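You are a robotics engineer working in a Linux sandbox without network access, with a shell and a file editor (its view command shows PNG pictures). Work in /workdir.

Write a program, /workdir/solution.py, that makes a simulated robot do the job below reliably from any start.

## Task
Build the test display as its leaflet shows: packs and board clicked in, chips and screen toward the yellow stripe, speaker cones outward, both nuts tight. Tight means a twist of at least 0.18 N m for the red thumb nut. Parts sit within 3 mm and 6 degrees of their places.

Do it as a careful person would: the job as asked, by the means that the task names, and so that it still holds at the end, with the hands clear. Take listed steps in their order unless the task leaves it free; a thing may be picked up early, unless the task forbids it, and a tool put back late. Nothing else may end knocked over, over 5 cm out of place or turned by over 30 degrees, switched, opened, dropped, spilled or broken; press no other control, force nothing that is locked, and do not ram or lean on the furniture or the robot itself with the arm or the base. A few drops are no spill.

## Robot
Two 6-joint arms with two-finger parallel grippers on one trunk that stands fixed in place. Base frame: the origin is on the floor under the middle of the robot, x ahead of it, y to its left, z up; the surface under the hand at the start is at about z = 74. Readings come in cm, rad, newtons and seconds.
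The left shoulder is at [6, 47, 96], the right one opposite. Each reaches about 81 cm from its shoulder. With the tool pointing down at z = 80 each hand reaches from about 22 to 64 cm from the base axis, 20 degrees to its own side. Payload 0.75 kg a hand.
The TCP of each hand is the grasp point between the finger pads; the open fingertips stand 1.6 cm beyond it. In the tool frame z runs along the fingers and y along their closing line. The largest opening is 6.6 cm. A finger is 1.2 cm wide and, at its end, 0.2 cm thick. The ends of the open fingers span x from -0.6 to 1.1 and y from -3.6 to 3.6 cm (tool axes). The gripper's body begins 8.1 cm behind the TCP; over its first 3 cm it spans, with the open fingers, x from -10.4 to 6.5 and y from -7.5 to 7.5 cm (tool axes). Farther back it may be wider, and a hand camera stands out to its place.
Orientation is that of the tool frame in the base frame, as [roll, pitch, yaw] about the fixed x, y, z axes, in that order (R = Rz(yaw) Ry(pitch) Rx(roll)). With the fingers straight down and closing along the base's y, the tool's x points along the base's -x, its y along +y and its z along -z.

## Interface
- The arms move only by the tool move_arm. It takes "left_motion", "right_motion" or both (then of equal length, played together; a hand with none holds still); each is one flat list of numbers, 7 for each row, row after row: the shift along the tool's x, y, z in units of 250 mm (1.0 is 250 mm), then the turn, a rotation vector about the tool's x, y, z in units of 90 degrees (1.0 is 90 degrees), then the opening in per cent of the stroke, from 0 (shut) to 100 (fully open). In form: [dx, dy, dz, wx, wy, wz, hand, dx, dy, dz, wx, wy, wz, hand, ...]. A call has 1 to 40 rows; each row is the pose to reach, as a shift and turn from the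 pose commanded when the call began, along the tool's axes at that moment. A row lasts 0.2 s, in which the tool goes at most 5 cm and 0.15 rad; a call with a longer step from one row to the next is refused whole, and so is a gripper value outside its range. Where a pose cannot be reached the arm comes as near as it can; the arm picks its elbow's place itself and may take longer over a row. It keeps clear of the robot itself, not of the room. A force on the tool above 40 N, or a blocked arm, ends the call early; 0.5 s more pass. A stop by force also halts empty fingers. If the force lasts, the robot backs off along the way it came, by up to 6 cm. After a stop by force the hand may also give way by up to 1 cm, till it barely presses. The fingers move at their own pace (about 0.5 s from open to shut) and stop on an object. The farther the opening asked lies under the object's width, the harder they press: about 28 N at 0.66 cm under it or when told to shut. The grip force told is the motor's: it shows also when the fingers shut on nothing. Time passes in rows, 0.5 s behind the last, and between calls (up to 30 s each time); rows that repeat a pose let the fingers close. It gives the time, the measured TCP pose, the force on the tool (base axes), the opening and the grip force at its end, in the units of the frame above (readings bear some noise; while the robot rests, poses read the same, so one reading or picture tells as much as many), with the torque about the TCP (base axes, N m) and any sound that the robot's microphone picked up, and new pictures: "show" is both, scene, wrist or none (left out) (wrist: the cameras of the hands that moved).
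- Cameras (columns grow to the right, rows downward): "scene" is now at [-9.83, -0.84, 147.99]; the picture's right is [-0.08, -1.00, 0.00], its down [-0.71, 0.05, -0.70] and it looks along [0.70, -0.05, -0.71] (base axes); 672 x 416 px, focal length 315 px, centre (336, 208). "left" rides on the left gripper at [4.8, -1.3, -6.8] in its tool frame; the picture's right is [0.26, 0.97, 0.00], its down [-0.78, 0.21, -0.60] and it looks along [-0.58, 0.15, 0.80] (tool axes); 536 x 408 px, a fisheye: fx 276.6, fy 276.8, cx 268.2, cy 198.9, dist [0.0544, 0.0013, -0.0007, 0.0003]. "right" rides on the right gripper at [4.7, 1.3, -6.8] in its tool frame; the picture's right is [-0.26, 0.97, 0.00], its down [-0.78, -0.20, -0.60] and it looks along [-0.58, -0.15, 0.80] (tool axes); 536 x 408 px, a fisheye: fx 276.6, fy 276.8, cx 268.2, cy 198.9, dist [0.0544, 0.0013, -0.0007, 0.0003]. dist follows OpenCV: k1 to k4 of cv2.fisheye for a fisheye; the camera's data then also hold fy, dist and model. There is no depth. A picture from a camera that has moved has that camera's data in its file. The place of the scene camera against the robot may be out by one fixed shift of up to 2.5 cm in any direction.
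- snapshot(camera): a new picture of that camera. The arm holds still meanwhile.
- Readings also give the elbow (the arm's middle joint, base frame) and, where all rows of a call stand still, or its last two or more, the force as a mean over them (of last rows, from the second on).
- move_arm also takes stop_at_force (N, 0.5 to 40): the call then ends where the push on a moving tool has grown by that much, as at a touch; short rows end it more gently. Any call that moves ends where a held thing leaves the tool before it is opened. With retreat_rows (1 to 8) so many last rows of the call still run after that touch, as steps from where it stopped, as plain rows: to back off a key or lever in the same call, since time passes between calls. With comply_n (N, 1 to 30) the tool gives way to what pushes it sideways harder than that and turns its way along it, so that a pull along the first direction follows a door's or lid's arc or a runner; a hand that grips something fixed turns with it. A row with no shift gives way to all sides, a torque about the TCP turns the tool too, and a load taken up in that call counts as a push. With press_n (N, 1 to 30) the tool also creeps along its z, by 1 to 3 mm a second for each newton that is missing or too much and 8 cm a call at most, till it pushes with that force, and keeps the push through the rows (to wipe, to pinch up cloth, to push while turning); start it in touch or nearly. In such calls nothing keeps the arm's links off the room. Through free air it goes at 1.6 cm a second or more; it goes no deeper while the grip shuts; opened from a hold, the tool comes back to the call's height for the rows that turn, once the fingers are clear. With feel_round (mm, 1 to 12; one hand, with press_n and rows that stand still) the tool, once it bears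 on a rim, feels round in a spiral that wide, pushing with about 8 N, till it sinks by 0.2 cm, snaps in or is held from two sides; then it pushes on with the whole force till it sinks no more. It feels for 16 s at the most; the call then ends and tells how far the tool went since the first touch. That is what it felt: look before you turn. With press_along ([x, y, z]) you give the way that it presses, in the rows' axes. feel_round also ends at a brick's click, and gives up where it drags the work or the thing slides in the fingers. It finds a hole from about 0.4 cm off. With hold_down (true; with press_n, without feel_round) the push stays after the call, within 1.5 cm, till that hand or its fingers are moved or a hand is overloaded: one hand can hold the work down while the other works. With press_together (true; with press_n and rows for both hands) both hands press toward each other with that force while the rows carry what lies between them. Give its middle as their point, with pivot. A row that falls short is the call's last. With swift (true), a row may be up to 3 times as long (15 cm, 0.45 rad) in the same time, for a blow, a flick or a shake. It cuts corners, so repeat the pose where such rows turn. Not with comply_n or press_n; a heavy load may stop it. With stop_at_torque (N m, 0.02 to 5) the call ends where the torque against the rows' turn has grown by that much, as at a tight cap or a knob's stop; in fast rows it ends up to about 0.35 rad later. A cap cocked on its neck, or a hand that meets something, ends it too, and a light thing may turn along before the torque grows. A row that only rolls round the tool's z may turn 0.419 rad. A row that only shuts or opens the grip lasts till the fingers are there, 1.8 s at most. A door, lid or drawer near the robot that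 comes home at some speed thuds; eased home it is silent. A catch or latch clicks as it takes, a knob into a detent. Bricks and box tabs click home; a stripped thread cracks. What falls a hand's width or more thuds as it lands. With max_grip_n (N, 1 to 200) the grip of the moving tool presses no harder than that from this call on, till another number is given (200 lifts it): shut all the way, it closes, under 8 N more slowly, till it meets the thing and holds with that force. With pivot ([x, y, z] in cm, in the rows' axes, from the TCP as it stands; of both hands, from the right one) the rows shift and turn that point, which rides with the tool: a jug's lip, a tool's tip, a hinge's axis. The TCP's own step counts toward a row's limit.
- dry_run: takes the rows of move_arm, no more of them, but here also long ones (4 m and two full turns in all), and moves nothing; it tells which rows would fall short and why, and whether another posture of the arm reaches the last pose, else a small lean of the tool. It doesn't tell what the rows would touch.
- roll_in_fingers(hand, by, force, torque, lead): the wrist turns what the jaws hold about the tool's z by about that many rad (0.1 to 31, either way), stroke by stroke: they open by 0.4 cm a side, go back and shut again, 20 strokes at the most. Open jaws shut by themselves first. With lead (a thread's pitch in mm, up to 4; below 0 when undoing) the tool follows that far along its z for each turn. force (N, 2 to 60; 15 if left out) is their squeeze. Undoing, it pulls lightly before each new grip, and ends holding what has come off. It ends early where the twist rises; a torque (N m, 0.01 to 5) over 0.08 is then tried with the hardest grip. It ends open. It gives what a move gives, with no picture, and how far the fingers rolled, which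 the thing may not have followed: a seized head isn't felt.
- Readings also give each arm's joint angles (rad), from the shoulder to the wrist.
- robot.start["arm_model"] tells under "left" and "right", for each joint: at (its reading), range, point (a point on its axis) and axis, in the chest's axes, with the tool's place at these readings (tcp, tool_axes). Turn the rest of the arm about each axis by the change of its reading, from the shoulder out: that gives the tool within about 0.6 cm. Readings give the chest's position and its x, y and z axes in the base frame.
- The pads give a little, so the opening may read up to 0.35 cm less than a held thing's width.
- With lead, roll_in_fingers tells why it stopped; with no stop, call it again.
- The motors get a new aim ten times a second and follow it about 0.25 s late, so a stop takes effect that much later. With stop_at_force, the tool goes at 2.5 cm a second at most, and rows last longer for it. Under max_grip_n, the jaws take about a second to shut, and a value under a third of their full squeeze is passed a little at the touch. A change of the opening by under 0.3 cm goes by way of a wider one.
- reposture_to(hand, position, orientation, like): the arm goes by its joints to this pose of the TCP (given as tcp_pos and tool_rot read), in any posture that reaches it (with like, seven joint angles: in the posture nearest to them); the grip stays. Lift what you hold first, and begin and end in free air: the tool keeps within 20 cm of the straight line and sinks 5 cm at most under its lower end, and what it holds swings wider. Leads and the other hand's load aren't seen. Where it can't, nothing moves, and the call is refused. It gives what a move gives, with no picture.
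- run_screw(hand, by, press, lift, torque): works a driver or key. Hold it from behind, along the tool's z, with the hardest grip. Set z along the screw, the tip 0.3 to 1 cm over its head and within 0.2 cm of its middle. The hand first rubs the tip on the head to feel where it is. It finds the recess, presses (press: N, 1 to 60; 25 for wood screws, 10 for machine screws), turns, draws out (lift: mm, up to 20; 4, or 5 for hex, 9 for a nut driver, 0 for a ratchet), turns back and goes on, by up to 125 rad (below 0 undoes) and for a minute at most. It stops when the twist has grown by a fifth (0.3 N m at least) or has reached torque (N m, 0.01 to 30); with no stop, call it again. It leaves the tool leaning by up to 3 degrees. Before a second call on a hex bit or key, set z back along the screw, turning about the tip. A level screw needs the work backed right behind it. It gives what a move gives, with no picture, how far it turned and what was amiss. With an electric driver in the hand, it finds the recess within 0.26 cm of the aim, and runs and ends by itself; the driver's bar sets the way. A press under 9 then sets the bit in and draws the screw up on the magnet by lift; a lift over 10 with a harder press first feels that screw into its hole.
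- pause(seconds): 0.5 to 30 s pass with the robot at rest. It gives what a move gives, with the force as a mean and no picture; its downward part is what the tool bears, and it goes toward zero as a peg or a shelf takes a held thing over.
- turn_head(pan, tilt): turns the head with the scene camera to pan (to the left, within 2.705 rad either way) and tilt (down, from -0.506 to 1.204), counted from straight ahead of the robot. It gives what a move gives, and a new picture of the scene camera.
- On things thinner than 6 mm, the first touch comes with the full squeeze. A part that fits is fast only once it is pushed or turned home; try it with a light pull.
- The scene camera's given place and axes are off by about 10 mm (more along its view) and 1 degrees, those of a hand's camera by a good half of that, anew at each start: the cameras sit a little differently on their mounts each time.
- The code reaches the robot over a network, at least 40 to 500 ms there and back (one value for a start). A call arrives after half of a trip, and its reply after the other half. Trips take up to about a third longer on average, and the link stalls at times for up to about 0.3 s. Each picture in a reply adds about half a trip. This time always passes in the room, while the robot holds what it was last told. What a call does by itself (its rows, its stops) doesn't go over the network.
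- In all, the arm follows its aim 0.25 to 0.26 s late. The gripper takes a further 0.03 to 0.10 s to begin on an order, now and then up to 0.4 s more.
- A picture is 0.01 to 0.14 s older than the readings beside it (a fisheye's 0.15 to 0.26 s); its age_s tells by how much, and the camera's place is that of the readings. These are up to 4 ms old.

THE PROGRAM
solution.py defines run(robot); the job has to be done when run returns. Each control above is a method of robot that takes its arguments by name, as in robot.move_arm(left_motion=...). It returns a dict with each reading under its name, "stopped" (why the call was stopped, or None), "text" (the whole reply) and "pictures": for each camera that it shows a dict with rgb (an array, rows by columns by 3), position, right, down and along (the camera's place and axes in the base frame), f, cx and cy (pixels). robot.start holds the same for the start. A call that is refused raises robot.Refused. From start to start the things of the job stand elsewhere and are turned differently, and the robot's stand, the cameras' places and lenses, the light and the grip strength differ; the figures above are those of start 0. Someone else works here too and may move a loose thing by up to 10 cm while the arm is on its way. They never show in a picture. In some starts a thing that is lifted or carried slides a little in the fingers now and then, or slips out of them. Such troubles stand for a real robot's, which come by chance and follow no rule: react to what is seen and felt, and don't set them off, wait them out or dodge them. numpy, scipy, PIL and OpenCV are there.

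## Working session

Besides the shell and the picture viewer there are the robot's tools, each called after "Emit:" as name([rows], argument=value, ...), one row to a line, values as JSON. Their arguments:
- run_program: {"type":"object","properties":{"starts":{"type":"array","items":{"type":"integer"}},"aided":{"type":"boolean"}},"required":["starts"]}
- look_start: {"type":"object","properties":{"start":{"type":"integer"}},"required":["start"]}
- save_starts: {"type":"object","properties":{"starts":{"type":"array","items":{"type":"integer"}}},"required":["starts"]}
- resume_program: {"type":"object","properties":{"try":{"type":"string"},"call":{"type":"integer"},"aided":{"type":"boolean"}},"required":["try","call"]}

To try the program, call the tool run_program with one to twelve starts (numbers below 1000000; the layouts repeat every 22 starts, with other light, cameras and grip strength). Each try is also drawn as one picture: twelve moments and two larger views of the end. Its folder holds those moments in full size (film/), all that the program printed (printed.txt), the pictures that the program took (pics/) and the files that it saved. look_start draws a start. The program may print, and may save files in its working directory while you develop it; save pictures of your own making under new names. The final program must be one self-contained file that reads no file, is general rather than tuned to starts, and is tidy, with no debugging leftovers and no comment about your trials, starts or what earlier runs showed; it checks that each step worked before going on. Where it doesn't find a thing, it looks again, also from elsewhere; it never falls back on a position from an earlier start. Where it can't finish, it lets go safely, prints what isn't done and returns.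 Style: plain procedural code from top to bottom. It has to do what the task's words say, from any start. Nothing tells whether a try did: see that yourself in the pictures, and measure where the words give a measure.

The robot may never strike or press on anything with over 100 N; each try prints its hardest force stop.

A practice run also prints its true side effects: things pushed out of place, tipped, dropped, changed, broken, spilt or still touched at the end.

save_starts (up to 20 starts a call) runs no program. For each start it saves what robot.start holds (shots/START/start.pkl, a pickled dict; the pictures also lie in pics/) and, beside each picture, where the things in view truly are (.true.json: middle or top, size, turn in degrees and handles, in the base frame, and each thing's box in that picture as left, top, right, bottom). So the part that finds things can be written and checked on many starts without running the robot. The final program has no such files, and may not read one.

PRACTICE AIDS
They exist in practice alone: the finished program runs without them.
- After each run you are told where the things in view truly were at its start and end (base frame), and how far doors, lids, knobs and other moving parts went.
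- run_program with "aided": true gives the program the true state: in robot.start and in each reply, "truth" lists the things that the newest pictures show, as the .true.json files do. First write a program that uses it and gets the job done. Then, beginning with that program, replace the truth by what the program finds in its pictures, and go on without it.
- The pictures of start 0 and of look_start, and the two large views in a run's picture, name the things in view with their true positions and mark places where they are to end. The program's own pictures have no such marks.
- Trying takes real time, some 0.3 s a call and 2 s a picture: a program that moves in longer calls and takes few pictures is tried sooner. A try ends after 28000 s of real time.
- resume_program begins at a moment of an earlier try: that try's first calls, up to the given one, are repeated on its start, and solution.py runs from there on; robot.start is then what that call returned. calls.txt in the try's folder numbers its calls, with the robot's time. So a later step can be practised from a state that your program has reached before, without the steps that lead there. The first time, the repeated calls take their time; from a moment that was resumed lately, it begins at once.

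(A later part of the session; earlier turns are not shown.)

```bash
cd /workdir && cat src/d_vision.py src/e_calib.py src/f_room.py
```

```text
# ----------------------------------------------------------------------------------------------
# Pictures, and fitting the shapes' edges to them
# ----------------------------------------------------------------------------------------------
OPPONENT = np.float32([[0.5, 1.0, 0.5], [0.9, -1.0, 0.5], [0.2, 0.0, -1.0]])  # brightness, red, yellow
OPPONENT[:, 1:] *= 1.5
WHITENESS = 1.6


def make_view(picture):
    T = pose(picture["position"], np.column_stack([picture["right"], picture["down"], picture["along"]]))
    U, _, V = np.linalg.svd(T[:3, :3])
    T[:3, :3] = U @ V
    rgb = np.asarray(picture["rgb"], np.float32)
    return Record(T=T, rgb=rgb, light=cv2.GaussianBlur((rgb / 255) ** 2.2, (0, 0), 0.6), slopes={},
                  focal=np.array([picture["f"], picture.get("fy", picture["f"])]),
                  centre=np.array([picture["cx"], picture["cy"]]) - 0.5, dist=picture.get("dist"))


def bend(view, angle):
    a2, k = angle * angle, view.dist
    return angle * (1 + a2 * (k[0] + a2 * (k[1] + a2 * (k[2] + a2 * k[3]))))


def project(view, points):
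    local = (np.asarray(points, float) - view.T[:3, 3]) @ view.T[:3, :3]
    if view.dist is None:
        return local[..., :2] / np.maximum(local[..., 2:], 1e-3) * view.focal + view.centre
    r = np.maximum(np.linalg.norm(local[..., :2], axis=-1, keepdims=True), 1e-9)
    return local[..., :2] / r * bend(view, np.minimum(np.arctan2(r, local[..., 2:]), 1.7)) * view.focal + view.centre


def rays_of(view, pixels):
    xy = (np.asarray(pixels, float) - view.centre) / view.focal
    r = np.maximum(np.linalg.norm(xy, axis=-1, keepdims=True), 1e-9)
    angle = np.arctan(r) if view.dist is None else r
    if view.dist is not None:
        for _ in range(6):
            angle = angle * r / bend(view, angle)
    return np.concatenate([xy / r * np.sin(angle), np.cos(angle)], -1) @ view.T[:3, :3].T


def on_level(view, pixels, z):
    rays = rays_of(view, pixels)
    return view.T[:3, 3] + rays * (z - view.T[2, 3]) / np.minimum(rays[..., 2:], -1e-3)


def in_picture(view, pixels, margin=4):
    height, width = view.rgb.shape[:2]
    inside = (pixels.min(-1) > margin) & (pixels[..., 0] < width - margin) & (pixels[..., 1] < height - margin)
    return inside & (np.linalg.norm(pixels - view.centre, axis=-1) < (1e4 if view.dist is None else 315))


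def pixel_values(image, pixels):
    flat = pixels.reshape(-1, 2).astype(np.float32)
    flat = np.vstack([flat, np.zeros((-len(flat) % 512, 2), np.float32)]).reshape(-1, 512, 2)
    values = cv2.remap(image, flat, None, cv2.INTER_LINEAR, borderMode=cv2.BORDER_REPLICATE)
    return values.reshape(flat.shape[0] * 512, -1)[:pixels.size // 2].reshape(*pixels.shape[:-1], -1)


def pixel_shifts(view, points):
    """How each point's pixel moves as the point moves: N x 2 x 3."""
    here = project(view, points)
    return here, np.stack([(project(view, points + e * 1e-3) - here) * 1e3 for e in np.eye(3)], -1)


def lit(colour, normal):
    return colour * (0.66 + 0.34 * np.maximum(normal[:, 2:], 0) + 0.12 * np.minimum(normal[:, 2:], 0))


def edge_marks(view, wanted, others, spacing=4.0):
    """Points on the visible edges of the wanted things, with the step in colour expected across each."""
    eye, parts = view.T[:3, 3], []
    for index, item in enumerate(wanted):
        edges = item.shape.edges
        sight = apply(inv(item.T), eye) - edges[:, :3]
        first, second = (sight * edges[:, 6:9]).sum(1) > 0, (sight * edges[:, 9:]).sum(1) > 0
        edges = edges[(first != second) | (first & ((edges[:, 6:9] * edges[:, 9:]).sum(1) < 0.8))]
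        ends = project(view, apply(item.T, edges[:, :6].reshape(-1, 2, 3)))
        length = np.minimum(np.linalg.norm(ends[:, 1] - ends[:, 0], axis=1), 600) / spacing
        count = np.floor(length + (np.arange(len(edges)) * 0.618) % 1).astype(int)
        which = np.repeat(np.arange(len(edges)), count)
        share = (np.arange(len(which)) - np.repeat(np.cumsum(count) - count, count) + 0.5) / count[which]
        along = edges[which, 3:6] - edges[which, :3]
        local = edges[which, :3] + along * share[:, None]
        parts.append((np.full(len(which), index), local, apply(item.T, local), unit(along) @ item.T[:3, :3].T))
    owner, local, points, along = (np.concatenate(p) for p in zip(*parts))
    pixels, shifts = pixel_shifts(view, points)
    keep = in_picture(view, pixels)
    owner, local, points, along, pixels, shifts = (a[keep] for a in (owner, local, points, along, pixels, shifts))
    across = unit(np.einsum("nij,nj->ni", shifts, along))[:, ::-1] * [1, -1]
    sides = np.array([-0.5, 0.5, -1.8, 1.8])[:, None, None]
    distance, hit, colour, normal = cast(eye, rays_of(view, pixels + sides * across).reshape(-1, 3), wanted + others)
    shade = (lit(colour, normal) @ OPPONENT).reshape(4, -1, 3)
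    level = shade[..., 0].mean(0) / WHITENESS + 30
    distance, hit, normal = distance.reshape(4, -1), hit.reshape(4, -1), normal.reshape(4, -1, 3)
    behind = distance - np.linalg.norm(points - eye, axis=1)
    seen = ((hit[:2] == owner) & (np.abs(behind[:2]) < 0.3)).any(0) & (behind[:2].min(0) > -0.4)
    seen &= ~((hit[2:] != owner) & (behind[2:] < -0.6)).any(0)
    step = (shade[1] + shade[3] - shade[0] - shade[2]) / 2 / level[:, None]
    size = np.linalg.norm(step, axis=1)
    crease = ((normal[0] * normal[1]).sum(1) < 0.8) | (np.abs(behind[0] - behind[1]) > 1.0)
    sure = (np.linalg.norm(shade[1] - shade[0], axis=1) > 0.2 * level) & (size > 0.2)
    keep = seen & (sure | crease)
    weight = np.where(sure, np.clip(size * 1.6, 0.5, 1.0), 0.35)
    return Record(owner=owner[keep], local=local[keep], across=across[keep], step=unit(step[keep]), sure=sure[keep],
                  weight=weight[keep])


def strength(slope, step, sure):
    """How well a slope in colour (last axis) tells of the expected edge, from 0 to 1."""
    size = np.sqrt((slope * slope).sum(-1)) + 1e-6
    agreed = np.maximum((slope * step).sum(-1), 0)
    value = np.where(sure, agreed * agreed / size, size)
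    return value, value * value / (value * value + 0.05 ** 2)


def slope_image(view, blur):
    if blur not in view.slopes:
        image = cv2.GaussianBlur(view.rgb @ OPPONENT, (0, 0), blur)
        level = (image[..., :1] / WHITENESS + 25) / (blur / 1.3)
        view.slopes[blur] = np.concatenate([np.gradient(image, axis=1) / level, np.gradient(image, axis=0) / level],
                                           2).reshape(-1, 6)
    return view.slopes[blur]


def freedom(slide, twist, axes=None):
    """How far a pose may be off: one column for each way, shifts in cm and turns in degrees about the axes."""
    axes = np.eye(3) if axes is None else axes[:3, :3]
    columns = np.kron(np.eye(2), axes) * np.r_[np.broadcast_to(slide, 3), np.broadcast_to(twist, 3) * DEG]
    return columns[:, np.abs(columns).sum(0) > 0]


def loose(things, ways, pivot=None, share=None):
    """Things that may be off together, turning about the pivot; None among them stands for the camera."""
    if pivot is None:
        pivot = apply(things[0].T, things[0].shape.middle)
    return Record(things=things, ways=ways, pivot=np.array(pivot, float))


def displace(view, wanted, starts, groups, values):
    """Sets the camera and the things to their start poses, moved by each group's values."""
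    for item, T in starts:
        item.T = T
    for group, part in zip(groups, np.split(values, np.cumsum([g.ways.shape[1] for g in groups])[:-1])):
        step = group.ways @ part
        move = pose(group.pivot + step[:3], rot(step[3:])) @ pose(-group.pivot)
        for item in group.things:
            item.T = move @ item.T


def mark_motion(view, wanted, marks, groups):
    """The marks' pixels, and how they move with the groups' values."""
    frames = np.array([item.T for item in wanted])[marks.owner]
    points = np.einsum("nij,nj->ni", frames[:, :3, :3], marks.local) + frames[:, :3, 3]
    pixels, shifts = pixel_shifts(view, points)
    columns = []
    for group in groups:
        moved = np.array([any(item is t for t in group.things) for item in wanted], float)[marks.owner]
        moved -= any(t is view for t in group.things)
        full = np.concatenate([shifts, np.cross((points - group.pivot)[:, None], shifts)], 2)
        columns.append(full @ group.ways * moved[:, None, None])
    return pixels, np.concatenate(columns, 2)


def hunt(view, pixels, motion, marks, count):
    """Searches the likely values for the few that lay the marks on edges."""
    pick = np.unique(np.linspace(0, len(pixels) - 1, 260).astype(int))
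    pixels, motion, weight = pixels[pick], motion[pick], marks.weight[pick] / marks.weight[pick].sum()
    across, step, sure = marks.across[pick].astype(np.float32), marks.step[pick].astype(np.float32), marks.sure[pick]
    rows = np.einsum("ni,nik->nk", across, motion)
    power, ways = np.linalg.eigh(rows.T @ (rows * weight[:, None]))
    power = np.sqrt(np.maximum(power, 1e-9))
    height, width = view.rgb.shape[:2]
    dice = np.random.default_rng(0)

    def rate(values, blur):
        spots = np.rint(pixels + (values @ motion.reshape(-1, len(power)).T).reshape(len(values), -1, 2)).astype(int)
        slopes = slope_image(view, blur)[np.clip(spots[..., 1], 0, height - 1) * width + np.clip(spots[..., 0], 0, width - 1)]
        slope = slopes[..., :3] * across[:, :1] + slopes[..., 3:] * across[:, 1:]
        return strength(slope * 0.6, step, sure)[1] @ weight - 0.006 * (values * values).sum(1)

    tries = int(np.clip(np.prod(np.maximum(power / 1.2, 1)) * 3, 100, 2500))
    values = np.vstack([np.zeros(len(power)), (dice.normal(size=(tries, len(power))) * 1.2 * (power > 1.2)) @ ways.T])
    for blur, keep, reach in ((3.0, 6 * count, 3.0), (3.0, 4 * count, 2.0), (2.0, 3 * count, 1.5), (2.0, count, 0.0)):
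        order = np.argsort(-np.concatenate([rate(v, blur) for v in np.array_split(values, len(values) // 300 + 1)]))
        places, best = values[order] @ ways * power, []
        free = np.ones(len(order), bool)
        while len(best) < keep and free.any():
            best.append(np.argmax(free))
            free &= np.linalg.norm(places - places[best[-1]], axis=1) > 3.0
        values = values[order[best]]
        if reach:
            jitter = dice.normal(size=(20, len(values), len(power))) * np.minimum(0.6 * reach / power, 0.5) @ ways.T
            values = np.vstack([values, (values + jitter).reshape(-1, len(power))])
    return values


def snap(view, pixels, motion, marks, values, reaches):
    """Moves the values till the marks lie on the nearest fitting edges; also gives each mark's quality."""
    offsets = np.arange(-7, 7.1, 0.5)
    along = marks.across[:, ::-1] * [1, -1]
    line = pixels[:, None] + offsets[:, None] * marks.across[:, None]
    light = sum(pixel_values(view.light, line + k * along[:, None]) for k in (-1.2, 0, 1.2)) / 3
    profile = 255 * light ** 0.4545 @ OPPONENT
    slope = profile[:, 2:] - profile[:, :-2]
    level = (profile[:, 2:, 0] + profile[:, :-2, 0]) / 2 / WHITENESS + 25
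    value, _ = strength(255 * (light[:, 2:] - light[:, :-2]) @ OPPONENT, marks.step[:, None], marks.sure[:, None])
    _, score = strength(slope / level[..., None], marks.step[:, None], marks.sure[:, None])
    before, here, after = value[:, :-2], value[:, 1:-1], value[:, 2:]
    score = score[:, 1:-1] * ((here >= before) & (here > after))
    spots = offsets[2:-2] + 0.25 * np.clip((after - before) / np.maximum(2 * here - before - after, 1e-6), -1, 1)
    rows, change = np.einsum("ni,nik->nk", marks.across, motion), np.zeros(len(values))
    for reach in reaches:
        pull = score * np.exp(-0.5 * ((spots - (rows @ change)[:, None]) / reach) ** 2)
        best = pull.argmax(1)[:, None]
        weight = np.take_along_axis(pull, best, 1)[:, 0] * marks.weight / max(reach, 1.0) ** 2
        information = rows.T @ (rows * weight[:, None]) + np.eye(len(values))
        change = np.linalg.solve(information, rows.T @ (weight * np.take_along_axis(spots, best, 1)[:, 0]) - values)
    quality = (score * np.exp(-0.5 * (spots - (rows @ change)[:, None]) ** 2)).max(1)
    return values + change, quality, information, np.take_along_axis(spots, best, 1)[:, 0] - rows @ change


def fit(view, wanted, others, groups, search=4):
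    """Moves the loose groups so that the wanted things' edges lie on the picture's."""
    movers = {id(t): t for g in groups for t in g.things}.values()
    starts = [(t, t.T) for t in movers]
    values = np.zeros(sum(g.ways.shape[1] for g in groups))
    result = Record(score=0.0, count=0, scores=np.zeros(len(wanted)), counts=np.zeros(len(wanted)), values=values,
                    spread=np.eye(len(values)))
    marks = edge_marks(view, wanted, others)
    if len(marks.owner) < 8:
        return result
    if search:
        rated = []
        for values in hunt(view, *mark_motion(view, wanted, marks, groups), marks, search):
            for reaches in ((3, 3, 2, 2), (2, 1.5, 1, 1)):
                displace(view, wanted, starts, groups, values)
                values, quality, _, _ = snap(view, *mark_motion(view, wanted, marks, groups), marks, values, reaches)
            rated.append((np.average(quality, weights=marks.weight) - 0.004 * values @ values, values))
        values = max(rated, key=lambda r: r[0])[1]
    for reaches in ((2.5, 2, 1.5, 1), (1.2, 1, 0.8, 0.8)):
        displace(view, wanted, starts, groups, values)
        if search or reaches[0] < 2:
            marks = edge_marks(view, wanted, others, 3.0)
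        if len(marks.owner) < 8:
            return result
        values, quality, information, misses = snap(view, *mark_motion(view, wanted, marks, groups), marks, values, reaches)
    displace(view, wanted, starts, groups, values)
    counts = np.bincount(marks.owner, marks.weight, len(wanted))
    return Record(score=float(np.average(quality, weights=marks.weight)), count=counts.sum(), counts=counts,
                  scores=np.bincount(marks.owner, quality * marks.weight, len(wanted)) / np.maximum(counts, 1e-6),
                  values=values, spread=np.linalg.inv(information), marks=marks, quality=quality, misses=misses)


# ----------------------------------------------------------------------------------------------
# Calibration. Each arm has 15 unknowns, learnt from its pictures of the base and of its own
# fingers: six joint offsets, a shift of the shoulder, and the shift and turn of the camera's mount
# ----------------------------------------------------------------------------------------------
DOUBT = np.r_[np.array([2.0, 0.8, 0.8, 2.0, 2.0, 2.2]) * DEG, 1.5, 1.5, 0.5, [0.45] * 3, [0.45 * DEG] * 3]
VIEW_NOISE = np.r_[[0.06] * 3, [0.15 * DEG] * 3]


def make_arm(hand, reply):
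    T = read_pose(reply, hand)
    return Record(name=hand, errors=np.zeros(15), doubt=np.diag(DOUBT ** 2), q=inverse(hand, T), play=np.zeros(6),
                  mount=inv(T) @ make_view(reply["pictures"][hand]).T, width=reply[hand + "_gripper_width"],
                  opening=100.0, held=None, grip=None)


def tool_at(arm, q, errors=None):
    errors = arm.errors if errors is None else errors
    return pose(errors[6:9]) @ forward(arm.name, q + errors[:6])[0]


def tool_of(arm):
    return tool_at(arm, arm.q)


def joints_for(arm, T):
    return inverse(arm.name, pose(-arm.errors[6:9]) @ T) - arm.errors[:6]


def mount_of(arm, errors=None):
    return nudge(arm.mount, (arm.errors if errors is None else errors)[9:])


def learn(arm, response, ways, result):
    """Kalman update from a fit whose first values moved the camera by ways."""
    count = ways.shape[1]
    gain = arm.doubt @ response.T @ np.linalg.pinv(ways).T
    arm.errors = arm.errors + gain @ result.values[:count]
    arm.doubt = arm.doubt - gain @ (np.eye(count) - result.spread[:count, :count]) @ gain.T


def camera_doubt(arm):
    """How the camera's pose answers to the unknowns, and the ways in which it may be off."""
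    def camera(errors):
        return tool_at(arm, arm.q, errors) @ mount_of(arm, errors)

    here = camera(arm.errors)
    response = np.array([gap(here, camera(arm.errors + e * 1e-4)) * 1e4 for e in np.eye(15)]).T
    return response, np.linalg.cholesky(response @ arm.doubt @ response.T + np.diag(VIEW_NOISE ** 2))



# ----------------------------------------------------------------------------------------------
# Room: how near the hand and what it holds come to the things on the table
# ----------------------------------------------------------------------------------------------
def box_distance(points, form):
    over = np.maximum(form.bulk[:, None, :, 0] - points, points - form.bulk[:, None, :, 1])
    return float((np.linalg.norm(np.maximum(over, 0), axis=2) + np.minimum(over.max(2), 0)).min(initial=9.0))


def within(points, form, margin):
    return points[((points > form.low - margin) & (points < form.high + margin)).all(1)]


def distance_between(a, b, far=3.0):
    """The least distance between two things, up to far; below 0 where they overlap."""
    least = far
    if norm(apply(a.T, a.shape.middle) - apply(b.T, b.shape.middle)) > a.shape.radius + b.shape.radius + far:
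        return least
    for one, other in ((a, b), (b, a)):
        points = within(apply(inv(other.T) @ one.T, one.shape.outline), other.shape, far)
        if len(points) and other.name == "hand":
            least = min(least, *((points @ s.planes[:, :3].T + s.planes[:, 3]).max(1).min() for s in other.shape.solids))
        elif len(points):
            least = min(least, box_distance(points, other.shape))
    return least


def hand_thing(arm, T, width):
    return thing("hand", hand_shape(arm.name, round(min(width, 6.6) + 0.05, 1)), T)


def room_for(job, item, skip=(), far=3.0, arm=None):
    """How far a hand or a part stays from the table, the leaflets behind the work, the things and arm's other hand."""
    points = apply(item.T, item.shape.outline)
    height = points[:, 2] - TABLE_TOP
    least = min(far, height.min(), (job.back + 0.35 * height - points[:, 0]).min())
    for other in job.things:
        if not any(other is s for s in skip) and not any(other is a.held for a in job.arms.values()):
            least = min(least, distance_between(item, other, far))
    if arm:
        other = other_arm(job, arm)
        least = min(least, distance_between(item, hand_thing(other, tool_of(other), other.width), far))
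    return least


def strain(arm, T):
    """How awkward a tool pose is for the arm; infinite where it is out of reach."""
    q = joints_for(arm, T)
    bend = q[2] - ELBOW_BEND
    if bend < 0.3 or q[4] < 0.4 or abs(q[3]) > 1.45 or np.any(q < JOINT_LOW + 0.12) or np.any(q > JOINT_HIGH - 0.12):
        return np.inf
    return (max(0.85 - bend, 0) / 0.3) ** 2 + (max(0.8 - q[4], 0) / 0.4) ** 2 + (q[5] / 3) ** 2 * 0.5
```

```bash
cd /workdir && cat src/g_motion.py src/h_plan.py src/i_look.py src/k_skills.py
```

```text
# ----------------------------------------------------------------------------------------------
# Motion. Each joint trails its command by a sag and by a play that depends on its last direction
# ----------------------------------------------------------------------------------------------
def order(job, name, **arguments):
    """Calls the robot and takes over its readings."""
    reply = getattr(job.robot, name)(**arguments)
    for arm in job.arms.values():
        if arm.name + "_tcp_pos" in reply:
            arm.q = inverse(arm.name, read_pose(reply, arm.name))
            arm.width = reply[arm.name + "_gripper_width"]
            if arm.held:
                arm.held.T = tool_of(arm) @ arm.grip
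    return reply


def command_for(arm, q, play):
    load = 6.35 * np.sin(q[1] + ELBOW_BEND) + 3.85 * np.sin(q[1] + q[2])
    sag = np.array([0, 2.3 * load - 1.3, 7.5, 0, 0, 0]) * 1e-3
    slack = np.array([1.5, 3.8 + 1.27 * load, 7, 2.5, 3, 3]) * 1e-3
    return forward(arm.name, q - sag + slack * play)[0]


def follow(job, arm, joints, hold=0, **options):
    """Runs through the joint positions, one row each or more; gives the last reply."""
    last, play, path = arm.q, arm.play, [(command_for(arm, arm.q, arm.play), arm.play)]
    for q in joints:
        play = np.clip(play + (q - last) / 0.0012, -1, 1)
        start, goal, last = path[-1][0], command_for(arm, q, play), q
        step = gap(start, goal)
        count = int(max(norm(step[:3]) / 4.5, norm(step[3:]) / 0.14)) + 1
        path += [(blend(start, goal, (k + 1) / count), play) for k in range(count)]
    path += path[-1:] * hold
    for first in range(0, len(path) - 1, 40):
        origin, rows = inv(path[first][0]), []
        for T, arm.play in path[first + 1:first + 41]:
            rows += [*(origin @ T)[:3, 3] / 25, *rotvec(origin @ T) / (np.pi / 2), arm.opening]
        reply = order(job, "move_arm", **{arm.name + "_motion": [float(v) for v in rows]}, **options)
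        if reply["stopped"]:
            break
    return reply


def glide(job, arm, *goals, step=1.5, hold=0, **options):
    """Moves the tool along straight lines through the goals."""
    start, joints = tool_of(arm), []
    for goal in goals:
        way = gap(start, goal)
        count = int(max(norm(way[:3]) / step, norm(way[3:]) / 0.08)) + 1
        joints += [joints_for(arm, blend(start, goal, (k + 1) / count)) for k in range(count)]
        start = goal
    return follow(job, arm, joints, hold, **options)


def miss(arm, goal, point):
    """How far a point of the tool is from where the goal has it, and how far the tool is turned from it."""
    T = tool_of(arm)
    return apply(goal, point) - apply(T, point), gap(T, goal)[3:]


def settle(job, arm, goal, point=PAD, tolerance=0.08, height=0.2, tries=6):
    """Corrects the tool's place till the point is near its goal, sideways and in height."""
    for attempt in range(tries + 1):
        off, twist = miss(arm, goal, point)
        size = max(norm(off[:2]) / tolerance, abs(off[2]) / height, norm(twist) / (tolerance * 5 * DEG))
        trace("settle", attempt, off * 10, twist / DEG, (joints_for(arm, goal) - arm.q) * 1e3, arm.play)
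        if size < 1 + 0.1 * attempt or attempt == tries:
            return size < 3
        wanted = joints_for(arm, goal) - arm.q
        wanted[np.abs(wanted) < np.array([0.5, 1.2, 0.8, 1.2, 1.2, 2.5]) * 1e-3] = 0
        if follow(job, arm, [arm.q + wanted * 0.5, arm.q + wanted], hold=1)["stopped"]:
            return False


def travel_path(job, arm, q):
    """A path by the joints, arched as high as it takes to clear the things."""
    ends = tool_of(arm), tool_at(arm, q)
    count = int(max(norm(gap(*ends)[:3]) / 3.2, np.abs(q - arm.q).max() / 0.11)) + 3
    share = np.linspace(0, 1, count + 1)
    share = share - np.sin(2 * np.pi * share) / (2 * np.pi) * 0.6
    width = max(arm.width, arm.opening * 0.066)

    def room(joints):
        T = tool_at(arm, joints)
        bodies = [hand_thing(arm, T, width)] + ([thing("part", arm.held.shape, T @ arm.grip)] if arm.held else [])
        return min(room_for(job, body, far=2.0, arm=arm) for body in bodies)

    needed, best = min(room(arm.q), room(q), 1.5) - 0.05, None
    for arch in (0, 0.05, 0.1, 0.17, 0.25, 0.35):
        path = [arm.q + (q - arm.q) * s for s in share[1:]]
        if arch:
            lift = np.array([0, -arch, 0, 0, 0, 0])
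            steps = np.linspace(0, 1, int(arch / 0.05) + 2)[1:]
            path = ([arm.q + lift * s for s in steps] + [p + lift for p in path] + [q + lift * (1 - s) for s in steps])
        least = min(room(p) for p in path)
        if least >= needed:
            return path
        if best is None or least > best[0]:
            best = least, path
    return best[1]


def travel(job, arm, goal, opening=None):
    if opening is not None:
        arm.opening = opening
    return follow(job, arm, travel_path(job, arm, joints_for(arm, goal)), hold=1)


def set_fingers(job, arm, width, rows=3, **options):
    arm.opening = float(np.clip(width / 0.066, 0, 100))
    return order(job, "move_arm", **{arm.name + "_motion": [0, 0, 0, 0, 0, 0, arm.opening] * rows}, **options)


# ----------------------------------------------------------------------------------------------
# Planning: which hand takes a part how, so that it can also put it in
# ----------------------------------------------------------------------------------------------
# ways: (turn of the tool about the part in degrees, width gripped); depth: of the fingertips under the top;
# turns: how many seatings look the same; draw: lift out of its holder; drop: way down into its seat
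KINDS = {
    "pack": Record(ways=[(90, 2.0), (270, 2.0), (0, 3.8), (180, 3.8)], depth=2.8, turns=2, draw=1.5, drop=0.5),
    "board": Record(ways=[(90, 0.16), (270, 0.16)], depth=1.3, turns=1, draw=1.8, drop=0.7),
    "post": Record(ways=[(a, 2.0) for a in range(0, 360, 90)], depth=2.8, turns=4, draw=3.0, drop=10.4),
    "speaker": Record(ways=[(90, 0.5), (270, 0.5)], depth=1.6, turns=1, draw=1.8, drop=8.0),
    "wall": Record(ways=[(90, 0.5), (270, 0.5)], depth=1.5, turns=2, draw=1.8, drop=8.0),
    "screen": Record(ways=[(90, 0.5), (270, 0.5)], depth=1.6, turns=1, draw=1.8, drop=8.0),
    "lid": Record(ways=[(90, 1.3), (270, 1.3)], depth=1.4, turns=2, draw=1.5, drop=1.9),
    "nut": Record(ways=[(a, 2.6) for a in range(0, 360, 30)], depth=1.0, turns=12, draw=1.5, drop=1.5),
}
# in the leaflet's order: name, kind, place on the base, turn in degrees
SEATS = ([(f"{side} pack", "pack", (1.1, y, 1.2), 0) for side, y in (("left", 2.6), ("right", -2.6))]
         + [("driver board", "board", (-1.4, 0, 1.7), 0)]
         + [(f"{'back' if x > 0 else 'front'} {'left' if y > 0 else 'right'} post", "post", (x, y, 1.2), 0) for x, y in RODS]
         + [("left speaker", "speaker", (0, 6.8, 1.7), -90), ("right speaker", "speaker", (0, -6.8, 1.7), 90),
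            ("back wall", "wall", (3, 0, 1.7), 0), ("screen", "screen", (-3, 0, 1.7), 0), ("lid", "lid", (0, 0, 9.7), 0),
            ("front left nut", "nut", (-3, 6.8, 10.1), 0), ("back right nut", "nut", (3, -6.8, 10.1), 0)])
TILTS = np.array([0, 7, -7, 14, -14, 21, -21, 28, -28, 35, -35, 42, -42, 50, -50]) * DEG


def tool_pose(point, yaw, tilt):
    """The tool with its pads at the point, pointing down but for a tilt about its closing line."""
    return pose(point, rot(EZ * yaw) @ rot(EY * -tilt) @ DOWN) @ pose(-PAD)


def grips_of(part):
    """The ways to hold an upright part: the tool's pose in the part's frame."""
    kind = KINDS[part.name]
    point = (0, 0, part.shape.high[2] - kind.depth + 0.55)
    return [Record(T=tool_pose(point, yaw * DEG, tilt), width=width, cost=(tilt / (22 * DEG)) ** 2 + 0.3 * (width > 3))
            for yaw, width in kind.ways for tilt in TILTS]


def reach_cost(arm, grip, T, rise):
    return max(strain(arm, T @ grip.T), strain(arm, shift(z=rise) @ T @ grip.T))


def room_cost(job, arm, grip, T, part, spare):
    """The cost of the tightest spot for the hand, opened by the spare, at a part at pose T."""
    room = room_for(job, hand_thing(arm, T @ grip.T, grip.width + spare), [part], 1.0)
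    return np.inf if room < 0.08 else (max(0.7 - room, 0) / 0.25) ** 2


def seatings(kind, seat):
    return [seat @ turn(EZ, 2 * np.pi * k / KINDS[kind].turns) for k in range(KINDS[kind].turns)]


def best_move(job, part, start, goals, arms, draw, drop):
    """The cheapest way for one hand to take the part at start and bring it to one of the goals, or None."""
    options, best = [], None
    for arm in arms:
        for grip in grips_of(part):
            cost = grip.cost + reach_cost(arm, grip, start, draw)
            if cost < np.inf:
                options += [Record(arm=arm, grip=grip, goal=goal, cost=cost + reach_cost(arm, grip, goal, drop + 0.8))
                            for goal in goals]
    for option in sorted(options, key=lambda o: o.cost):
        if option.cost >= (best.cost if best else np.inf):
            break
        option.cost += room_cost(job, option.arm, option.grip, start, part, 1.0)
        option.cost += room_cost(job, option.arm, option.grip, option.goal, part, 0.4)
        if option.cost < (best.cost if best else np.inf):
            best = option
    return best


# ----------------------------------------------------------------------------------------------
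# Looking with the hands' cameras
# ----------------------------------------------------------------------------------------------
BACKDROP = thing("backdrop", shape([box((-50, 50), (-50, 50), (30, 31), GREY, False),
                                    box((-31, -30), (-50, 50), (-50, 50), GREY, False)]), np.eye(4))


def other_arm(job, arm):
    return job.arms["left" if arm.name == "right" else "right"]


def take_view(job, arm):
    view = make_view(order(job, "snapshot", camera=arm.name)["pictures"][arm.name])
    other = other_arm(job, arm)
    view.T, view.arm = tool_of(arm) @ mount_of(arm), arm
    view.fingers = [thing("fingers", form, tool_of(arm)) for form in finger_shapes(round(arm.width, 2))]
    view.hands = view.fingers + [hand_thing(other, tool_of(other), other.width)]
    return view


def fit_in(job, view, wanted, groups, search=4):
    """A fit with all that is known to be in the way."""
    others = [t for t in job.things if not any(t is w for w in wanted)]
    result = fit(view, wanted, others + view.hands + [TABLE], groups, search)
    show(job, view, wanted, others + view.hands + [TABLE], result)
    return result


def learn_mount(view):
    """Refines the camera's mount from the outline of the empty fingers."""
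    arm, response = view.arm, np.eye(15)[9:]
    ways = np.linalg.cholesky(arm.doubt[9:, 9:] + np.diag(np.r_[[0.015] * 3, [0.1 * DEG] * 3] ** 2))
    view.T = mount_of(arm)
    tips = thing("fingers", view.fingers[0].shape, np.eye(4))
    result = fit(view, [tips], [BACKDROP], [loose([view], ways, view.T[:3, 3])], 6)
    trace("mount", arm.name, result.score, result.count, ways @ result.values * [10, 10, 10, 57, 57, 57])
    if result.score > 0.55:
        learn(arm, response, ways, result)
    view.T = tool_of(arm) @ mount_of(arm)
    for item in view.fingers:
        item.T = tool_of(arm)
    return result.score > 0.55


def register(job, view):
    """Sets the camera by the base and learns from it; tells whether the base was seen."""
    arm, before = view.arm, view.T
    response, ways = camera_doubt(arm)
    riders = view.fingers + ([arm.held] if arm.held else [])
    starts = [item.T for item in riders]
    wanted = [job.base] + [t for t in job.seated if t.name != "post"]
    result = fit_in(job, view, wanted, [loose([view] + riders, ways, view.T[:3, 3])], 6 if norm(ways[:3]) > 0.4 else 2)
    seen = result.score > 0.45 and result.count > 100
    trace("register", arm.name, result.score, result.count, gap(before, view.T) * [10, 10, 10, 57, 57, 57])
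    if seen:
        learn(arm, response, ways, result)
    else:
        view.T = before
        for item, T in zip(riders, starts):
            item.T = T
    return seen


def narrowed(ways, result):
    """What is left of a thing's freedom after a fit that moved it by its last values."""
    count = ways.shape[1]
    return ways @ np.linalg.cholesky(result.spread[-count:, -count:])


def viewpoint(arm, target, distance, swing, dip):
    """The tool's pose with the camera looking at the target, from the shoulder's side but for the swing."""
    azimuth = np.arctan2(*(target - SHOULDER[arm.name])[1::-1]) + swing * DEG * SIDE[arm.name]
    along = rot(EZ * azimuth) @ rot(EY * dip * DEG) @ EX
    right = rot(EZ * azimuth) @ EY
    return pose(target - along * distance, np.column_stack([right, np.cross(along, right), along])) @ inv(mount_of(arm))


def look_from(job, arm, target, distance, swing, dip, avoid=(), margin=2.5):
    """Brings the camera to the free viewpoint that comes nearest to the wish; tells whether there was one."""
    wishes = itertools.product((0, 3, 6, 10, 15), (0, 15, -15, 30, -30), (0, 8, -8, 16, -16, 25))
    for further, aside, steeper in sorted(wishes, key=lambda w: (w[0] / 5) ** 2 + (w[1] / 20) ** 2 + (w[2] / 10) ** 2):
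        T = viewpoint(arm, np.asarray(target, float), distance + further, swing + aside, min(dip + steeper, 88))
        hand = hand_thing(arm, T, 6.6)
        if strain(arm, T) < 3 and room_for(job, hand, arm=arm) >= margin \
                and all(distance_between(hand, other, 4.0) >= 4.0 for other in avoid):
            travel(job, arm, T, 100)
            return True
    return False


def park(job, arm):
    s = SIDE[arm.name]
    travel(job, arm, tool_pose((24, -s * 36, 103), s * 25 * DEG, 10 * DEG), 100)


def calibrate(job, arm):
    """Learns the arm's errors from views of the base; tells whether enough of them were good."""
    good = 0
    for distance, swing, dip in ((32, -25, 50), (27, 25, 65), (27, 0, 35), (25, -45, 65), (28, 40, 45), (30, -10, 60)):
        if good < 4 and look_from(job, arm, apply(job.base.T, (0, 0, 5)), distance, swing, dip):
            view = take_view(job, arm)
            if good < 2:
                learn_mount(view)
            good += register(job, view)
    return good >= 3


# ----------------------------------------------------------------------------------------------
# Taking a part and putting it in
# ----------------------------------------------------------------------------------------------
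def refine(job, view, part, ways, search=4):
    """Fits one part within its freedom; gives what is left of that, or None where the part was not seen."""
    before = part.T
    result = fit_in(job, view, [part], [loose([part], ways)], search)
    trace("refine", part.name, view.arm.name, result.score, result.count, gap(before, part.T) * [10, 10, 10, 57, 57, 57])
    if result.score > 0.35 and result.count > 15:
        return narrowed(ways, result)
    part.T = before
    return None


def take(job, part, move):
    arm, grip, kind = move.arm, move.grip, KINDS[part.name]
    travel(job, arm, shift(z=kind.depth + 2.5) @ part.T @ grip.T, 100)
    view = take_view(job, arm)
    register(job, view)
    refine(job, view, part, freedom([0.4, 0.4, 0.1], [0.5, 3 if part.name == "board" else 0.5, 2], part.T))
    part.T = tool_of(arm) @ mount_of(arm) @ inv(view.T) @ part.T
    set_fingers(job, arm, grip.width + 1.0, 1)
    glide(job, arm, shift(z=kind.depth + 0.6) @ part.T @ grip.T)
    settle(job, arm, shift(z=kind.depth + 0.6) @ part.T @ grip.T, tolerance=0.15, height=0.4)
    glide(job, arm, part.T @ grip.T, step=0.7)
    settle(job, arm, part.T @ grip.T, tolerance=0.1, height=0.15)
    set_fingers(job, arm, 0, 4)
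    trace("gripped", arm.width, miss(arm, part.T @ grip.T, PAD)[0] * 10)
    arm.held, arm.grip = part, inv(tool_of(arm)) @ part.T
    glide(job, arm, shift(z=kind.draw + 0.5) @ tool_of(arm), step=0.7, hold=1)
    trace("lifted", arm.width)
    return True


def measure_held(job, arm, ways):
    part = arm.held
    for looker in (other_arm(job, arm), arm):
        view = take_view(job, looker)
        placed = part.T
        register(job, view)
        part.T = placed
        left = refine(job, view, part, ways)
        ways = ways if left is None else left
    arm.grip = inv(tool_of(arm)) @ part.T
    return ways


def press(job, arm, force, rows=3, **options):
    along = [float(v) for v in -tool_of(arm)[2, :3]]
    return order(job, "move_arm", **{arm.name + "_motion": [0, 0, 0, 0, 0, 0, arm.opening] * rows}, press_n=force,
                 press_along=along, **options)


def align(job, arm, goal):
    part = arm.held
    ways = freedom([0.25, 0.1, 0.25], [1.0, 3.0, 1.0], tool_of(arm))
    for attempt in range(3):
        settle(job, arm, goal @ inv(arm.grip), arm.grip[:3, 3])
        before = arm.grip
        measure_held(job, arm, ways)
        off = gap(part.T, goal)
        trace("align", attempt, off * [10, 10, 10, 57, 57, 57], "grip moved", gap(before, arm.grip) * [10, 10, 10, 57, 57, 57])
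        if norm(off[:2]) < 0.1 and norm(off[3:]) < 0.6 * DEG:
            return True
        ways = freedom(0.08, 0.6)
    return False


def let_go(job, arm, width, rise):
    set_fingers(job, arm, width + 0.6)
    arm.held = None
    glide(job, arm, shift(z=rise) @ tool_of(arm), step=1.0)
```

```bash
cd /workdir && cat dev/shim.py dev/exp1.py dev/exp2.py dev/lib.py build.py fv.py
```

```text
# ======================= DEV SHIM =======================
import os, pickle, time, json, sys
np.set_printoptions(precision=2, suppress=True, linewidth=220)
DEV = Record(calls=0, clock=0.0, shown=0, t0=time.time(), pic=None, start=int(os.getcwd().split('start')[-1].split('_')[0]) if 'start' in os.getcwd() else -1, quiet=False, truth={})
def fmt(a):
    if isinstance(a, (float, np.floating)): return '%.2f' % a
    if isinstance(a, np.ndarray): return '[' + ' '.join('%.2f' % x if abs(x) < 10 else '%.1f' % x for x in a.ravel()) + ']'
    return str(a)
def trace(*a):
    print('%d %.0fs' % (DEV.calls, DEV.clock), *[fmt(x) for x in a], flush=True)
def show(job, view, wanted, others, result):
    if DEV.quiet: return
    os.makedirs('fits', exist_ok=True); DEV.shown += 1
    m = getattr(result, 'marks', None); px = np.zeros((0, 2)); q = np.zeros(0)
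    if m is not None:
        F = np.array([i.T for i in wanted])[m.owner]; px = project(view, np.einsum('nij,nj->ni', F[:, :3, :3], m.local) + F[:, :3, 3]); q = result.quality
    name = 'fits/%04d_%04d_%s.pkl' % (DEV.calls, DEV.shown, wanted[0].name)
    pickle.dump(dict(px=px.astype(np.float32), q=q.astype(np.float32), score=result.score, count=result.count, T=view.T, pic=getattr(view, 'file', None), centre=project(view, apply(wanted[0].T, wanted[0].shape.middle)),
                     wanted=[(t.name, t.T) for t in wanted], others=[(t.name, t.T) for t in others], arm=getattr(getattr(view, 'arm', None), 'name', 'scene'), widths={h: a.width for h, a in job.arms.items()}), open(name, 'wb'))
_make_view = make_view
def make_view(picture):
    view = _make_view(picture); view.file = picture.get('file'); return view
def _wrap(robot):
    def method(name):
        def go(**kw):
            reply = getattr(robot, name)(**kw)
            DEV.calls += 1; DEV.clock = reply.get('clock', DEV.clock)
            for cam, p in reply.get('pictures', {}).items():
                os.makedirs('fits', exist_ok=True); p['file'] = os.path.abspath('fits/pic_%04d_%s.pkl' % (DEV.calls, cam)); pickle.dump(p, open(p['file'], 'wb'))
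            if 'truth' in reply: DEV.truth = reply['truth']
            odd = {k: v for k, v in kw.items() if not k.endswith('_motion')}
            with open('log.txt', 'a') as f: f.write('#%d %s %s rows=%s\n%s\n' % (DEV.calls, name, odd, [len(v) // 7 for k, v in kw.items() if k.endswith('_motion')], reply['text']))
            if reply.get('stopped'): trace('STOPPED', reply['stopped'])
            return reply
        return go
    return Record(start=robot.start, Refused=robot.Refused, **{n: method(n) for n in 'move_arm snapshot dry_run roll_in_fingers reposture_to pause turn_head'.split()})
def checkpoint(job, label):
    robot, job.robot = job.robot, None
    pickle.dump((job, DEV.calls), open('state_%04d.pkl' % DEV.calls, 'wb')); job.robot = robot
    trace('CHECKPOINT', label, 'real %.0f cpu %.0f' % (time.time() - DEV.t0, time.process_time()))
def restore(path, robot):
    job, DEV.calls = pickle.load(open(path, 'rb')); job.robot = robot
    for t in job.things: t.shape = SHAPES.get(t.name, t.shape)
    return job
NAMES = {'screen panel': 'screen', 'back wall': 'wall', 'display lid': 'lid', 'slotted post': 'post', 'speaker plate': 'speaker', 'driver board': 'board', 'battery pack': 'pack', 'red thumb nut': 'nut', 'display base': 'base', 'post board': 'tray', 'panel rack': 'rack'}
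def true_things(tr):
    out = []
    for x in tr:
        n = NAMES.get(x['name'])
        if n:
            c = x['centre']; T = pose([c[0], c[1], c[2] - x['size'][2] / 2 if n not in ('tray', 'rack', 'base') else 74], rot(EZ * (x['yaw'] + 90) * DEG))
            out.append(thing(n, SHAPES[n], T @ (shift(x=-.32) if n == 'speaker' else shift(x=.1) if n == 'board' else np.eye(4)))); out[-1].tilt = x['tilt']
    return out
def seed(s):
    import glob
    tr = []
    for f in glob.glob(f'/workdir/shots/{s % 22}/**/*.true.json', recursive=True):
        for x in json.load(open(f))['things']:
            if not any(x['name'] == y['name'] and x['centre'] == y['centre'] for y in tr): tr.append(x)
    T = true_things(tr); get = lambda n: [t for t in T if t.name == n]
    def add(n, P): T.append(thing(n, SHAPES[n], pose(np.r_[P[:2, 3], 74], P[:3, :3]))); T[-1].tilt = 0
    if not get('base'): add('base', pose({8: (40.5, .5, 74), 21: (40.5, 10.5, 74)}[s % 22]))
    if not get('rack'): add('rack', get('screen')[0].T @ shift(10.5))
    if not get('tray'): add('tray', pose(np.mean([t.T[:3, 3] for t in get('post')], 0), get('post')[0].T[:3, :3]) @ shift(-7.75))
    return T
RESUME=None; ONLY=None; UNTIL=99
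def sounds(r): return [l for l in r['text'].splitlines() if not l.startswith(('left_','right_','chest','head','clock'))]
def put(job, arm, part, move):
    kind=KINDS[part.name]; goal=move.goal; above=shift(z=kind.drop+0.5)@goal
    travel(job, arm, shift(z=1.2)@above@inv(arm.grip))
    glide(job, arm, above@inv(arm.grip), step=0.5)
    align(job, arm, above)
    checkpoint(job,'aligned')
    def where(tag): trace(tag, gap(goal,part.T)*[10,10,10,57,57,57], 'w',arm.width)
    r=press(job, arm, 10, feel_round=3); where('felt'); trace(sounds(r))
    for k in range(3):
        if part.T[2,3]-goal[2,3]<0.2: break
        r=press(job, arm, 15 if k else 10, feel_round=3); where('felt again'); trace(sounds(r))
    if part.name in('pack','board'):
        r=press(job, arm, 25, rows=8); where('pressed'); trace(sounds(r))
    measure_held(job, arm, freedom(.2,1.5)); where('seen')
    let_go(job, arm, move.grip.width, kind.depth+2.5)
    view=take_view(job, other_arm(job,arm)); register(job,view); refine(job,view,part,freedom(.15,1.)); where('released')
def run(robot):
    robot=_wrap(robot)
    if RESUME: job=restore(RESUME,robot)
    else:
        job=Record(robot=robot,arms={h:make_arm(h,robot.start) for h in HANDS},things=[],seated=[],done=[],back=200)
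        for arm in job.arms.values(): park(job,arm)
        job.things=seed(DEV.start); job.base=[t for t in job.things if t.name=='base'][0]; job.back=job.base.T[0,3]+22
        for n,m in(('rack','screen'),('tray','post')):
            if not any(t.name==n for t in job.things): trace('no',n)
        for arm in job.arms.values():
            trace('calibrated',calibrate(job,arm)); park(job,arm)
        checkpoint(job,'calibrated')
    for k,(label,kind,p,yaw) in enumerate(SEATS):
        if label in job.done or (ONLY and kind not in ONLY) or k>=UNTIL: continue
        seat=job.base.T@pose(p,rot(EZ*yaw*DEG)); K=KINDS[kind]
        c=[(best_move(job,t,t.T,seatings(kind,seat),job.arms.values(),K.draw+1,K.drop),t) for t in job.things if t.name==kind and t.tilt<10 and not any(t is d for d in job.seated)]
        c=[x for x in c if x[0]]
        if not c: trace('SKIP',label); continue
        move,part=min(c,key=lambda x:x[0].cost); arm=move.arm
        trace('PART',label,arm.name,'tilt',np.arccos(-move.grip.T[2,2])/DEG,'cost',move.cost)
        avoid=[hand_thing(arm,shift(z=z)@T@move.grip.T,6.6) for T in(part.T,move.goal) for z in(0,5,K.drop+2)]
        entry=apply(move.goal,(0,0,K.drop*.8+2))
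        if not look_from(job,other_arm(job,arm),entry,22,0,30,avoid): trace('no watch'); park(job,other_arm(job,arm))
        take(job,part,move); put(job,arm,part,move)
        job.seated.append(part); job.done.append(label); checkpoint(job,label)
def run(robot):
    h='right'; T=tool_pose((41,0,92),90*DEG,10*DEG); out=[]
    r=robot.reposture_to(hand=h,position=list(T[:3,3]),orientation=list(Rotation.from_matrix(T[:3,:3]).as_euler('xyz')))
    def go(tag,rows,**kw):
        r=robot.move_arm(right_motion=[float(v) for row in rows for v in [*np.array(row[:3])/250,*np.array(row[3:])/90,100]],**kw)
        P=read_pose(r,h); e=gap(T,P)*[10,10,10,57.3,57.3,57.3]; out.append((tag,P,r['clock'])); print(tag,e,(inverse(h,P)-inverse(h,T))*1e3,r['clock'],r['stopped'] or '')
    Z=[0]*6; s=DEV.start
    def tiny(k,a): return [a*(-1)**k,0,0,0,0,0]
    if s==1:
        for k in range(6): go('zero3',[Z]*3)
        for k in range(14): go('tiny1',[tiny(k,.01)])
        for k in range(14): go('tiny3',[tiny(k,.01)]*3)
        for k in range(14): go('0.3mm',[tiny(k,.3)]*2)
    if s==2:
        for k in range(14): go('1mm',[tiny(k,1)]*2)
        for k in range(14): go('back',[tiny(0,3),Z,Z])
        for k in range(10): go('back+10',[tiny(0,3)]+[Z]*10)
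    if s==3:
        for k in range(14): go('roll',[[0,0,0,0,0,(-1)**k*.5]]*2)
        for k in range(14): go('stop',[tiny(0,3),Z,Z],stop_at_force=30)
        for k in range(14): go('comply',[tiny(0,3),Z,Z],comply_n=30)
    if s==4:
        for k in range(14): go('dither',[[a*np.cos(i*2.),a*np.sin(i*2.),a*np.cos(i*2.6)*1.5,0,0,0] for i,a in enumerate(np.linspace(6,0,10))]+[Z])
        for k in range(14): go('swift',[tiny(0,3),Z,Z],swift=True)
    pickle.dump(out,open('out.pkl','wb'))
import sys,glob,pickle,time,os
os.environ.setdefault('OPENBLAS_NUM_THREADS','1')
import numpy as np
np.set_printoptions(precision=2,suppress=True,linewidth=200)
_src=''.join(open(f).read() for f in sorted(glob.glob('/workdir/src/[a-z]_*.py')))
open('/tmp/_all.py','w').write(_src)
exec(compile(_src,'/tmp/_all.py','exec'))
def trace(*a): print(*a)
def overlay(view,wanted,others,scale=2,crop=None,gamma=.75,res=None,flip=True,spacing=3.):
    im=(255*(view.rgb/255)**gamma).astype(np.uint8)[...,::-1]
    im=cv2.resize(im,None,fx=scale,fy=scale,interpolation=cv2.INTER_CUBIC)
    m=res.marks if res is not None and hasattr(res,'marks') else edge_marks(view,wanted,others,spacing)
    if len(m.owner):
        F=np.array([i.T for i in wanted])[m.owner]; P=np.einsum('nij,nj->ni',F[:,:3,:3],m.local)+F[:,:3,3]
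        px=(project(view,P)+.5)*scale-.5
        for i,p in enumerate(px):
            c=(0,255,0) if res is None or not hasattr(res,'quality') or res.quality[i]>.4 else (255,0,255)
            cv2.circle(im,tuple(int(x) for x in np.rint(p*16)),int(16*.4*min(scale,2.5)) ,c,-1,cv2.LINE_AA,4)
    if crop is not None:
        c,(w,h)=crop; c=(project(view,np.array(c))*scale)
        im=cv2.getRectSubPix(im,(w,h),(float(round(c[0])),float(round(c[1]))))
    return cv2.rotate(im,cv2.ROTATE_180) if flip and view.dist is not None else im
def tile(ims,cols,out='/workdir/v/m.png',labels=None):
    h=max(i.shape[0] for i in ims); w=max(i.shape[1] for i in ims)
    ims=[cv2.copyMakeBorder(i,0,h-i.shape[0],0,w-i.shape[1],0) for i in ims]
    if labels:
        for im,l in zip(ims,labels):
            cv2.putText(im,str(l),(4,14),0,.45,(0,0,0),3); cv2.putText(im,str(l),(4,14),0,.45,(0,255,255),1)
    while len(ims)%cols: ims.append(ims[0]*0)
    cv2.imwrite(out,np.vstack([np.hstack(ims[i:i+cols]) for i in range(0,len(ims),cols)]))
def rectify(view,T,us,vs,res=40):
    # plane x,y of T
    U,V=np.meshgrid(np.arange(us[0],us[1],1/res),np.arange(vs[0],vs[1],1/res))
    P=apply(T,np.stack([U,V,0*U],-1))
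    return cv2.remap(view.rgb,project(view,P).astype(np.float32),None,cv2.INTER_CUBIC)
def shot(s):
    import json
    st=pickle.load(open(f'/workdir/shots/{s}/start.pkl','rb')); tr=[]
    for f in glob.glob(f'/workdir/shots/{s}/**/*.true.json',recursive=True):
        for x in json.load(open(f))['things']:
            if not any(x['name']==y['name'] and x['centre']==y['centre'] for y in tr): tr.append(x)
    return st,tr
#!/usr/bin/env python3
"""build.py final | build.py dev/expN.py"""
import sys,glob,re
src=''.join(open(f).read() for f in sorted(glob.glob('/workdir/src/[a-z]_*.py')))
if sys.argv[1]=='final':
    src=''.join(l for l in src.splitlines(True) if not re.match(r'\s*(trace|show|checkpoint)\(',l))
else:
    src+=open('/workdir/dev/shim.py').read()+'\n'+open(sys.argv[1]).read()
    if len(sys.argv)>2: src+='\n'+'\n'.join(sys.argv[2:])+'\n'
compile(src,'solution.py','exec'); open('/workdir/solution.py','w').write(src); print(len(src.splitlines()),'lines')
#!/usr/bin/env python3
"""fv.py RUN cols scale crop(0|px) sel...   sel = call number or glob on the fit's name; -n no marks"""
import sys,glob,pickle,cv2,numpy as np,os
args=[a for a in sys.argv[1:] if a!='-n']; marks='-n' not in sys.argv
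run,cols,scale,crop=args[0],int(args[1]),float(args[2]),int(args[3]); ims=[]
for sel in args[4:]:
    if ':' in sel: run,sel=sel.split(':')
    d0=sorted(glob.glob(f'/workdir/runs/{run}*'))[0] if not os.path.isdir(f'/workdir/runs/{run}') else f'/workdir/runs/{run}'
    if sel[0]=='p': files=sorted(glob.glob(f'{d0}/fits/pic_{int(sel[1:]):04d}_*'))
    else:
        n,_,k=sel.partition('_'); files=sorted(glob.glob(f'{d0}/fits/{int(n):04d}_*{k}*.pkl' if n.isdigit() else f'{d0}/fits/[0-9]*{sel}*.pkl'))
        if n.isdigit(): files=files[-1:]
    for f in files:
        d=pickle.load(open(f,'rb')); p=d if 'rgb' in d else pickle.load(open(d['pic'],'rb'))
        im=cv2.resize((255*(p['rgb']/255)**.75).astype(np.uint8)[...,::-1],None,fx=scale,fy=scale,interpolation=cv2.INTER_CUBIC if scale>=1 else cv2.INTER_AREA)
        if marks:
            for px,q in zip(d.get('px',[]),d.get('q',[])): cv2.circle(im,tuple(int(x) for x in np.rint(((px+.5)*scale-.5)*16)),int(16*.4*min(scale,2.2)),(0,255,0) if q>.4 else (255,0,255),-1,cv2.LINE_AA,4)
        if crop: im=cv2.getRectSubPix(im,(crop,crop),tuple(float(round(x*scale)) for x in d.get('centre',(268,150))))
        if p.get('dist') is not None: im=cv2.rotate(im,cv2.ROTATE_180)
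        l=os.path.basename(d0)[4:].replace('start','s')+' '+os.path.basename(f)[:-4]+(' %.2f %d'%(d['score'],d['count']) if 'score' in d else '')
        cv2.putText(im,l,(4,14),0,.45,(0,0,0),3); cv2.putText(im,l,(4,14),0,.45,(0,255,255),1); ims.append(im)
h=max(i.shape[0] for i in ims); w=max(i.shape[1] for i in ims)
ims=[cv2.copyMakeBorder(i,0,h-i.shape[0],0,w-i.shape[1],0) for i in ims]
while len(ims)%cols: ims.append(ims[0]*0)
cv2.imwrite('/workdir/v/m.png',np.vstack([np.hstack(ims[i:i+cols]) for i in range(0,len(ims),cols)])); print(len(ims),'tiles')
```

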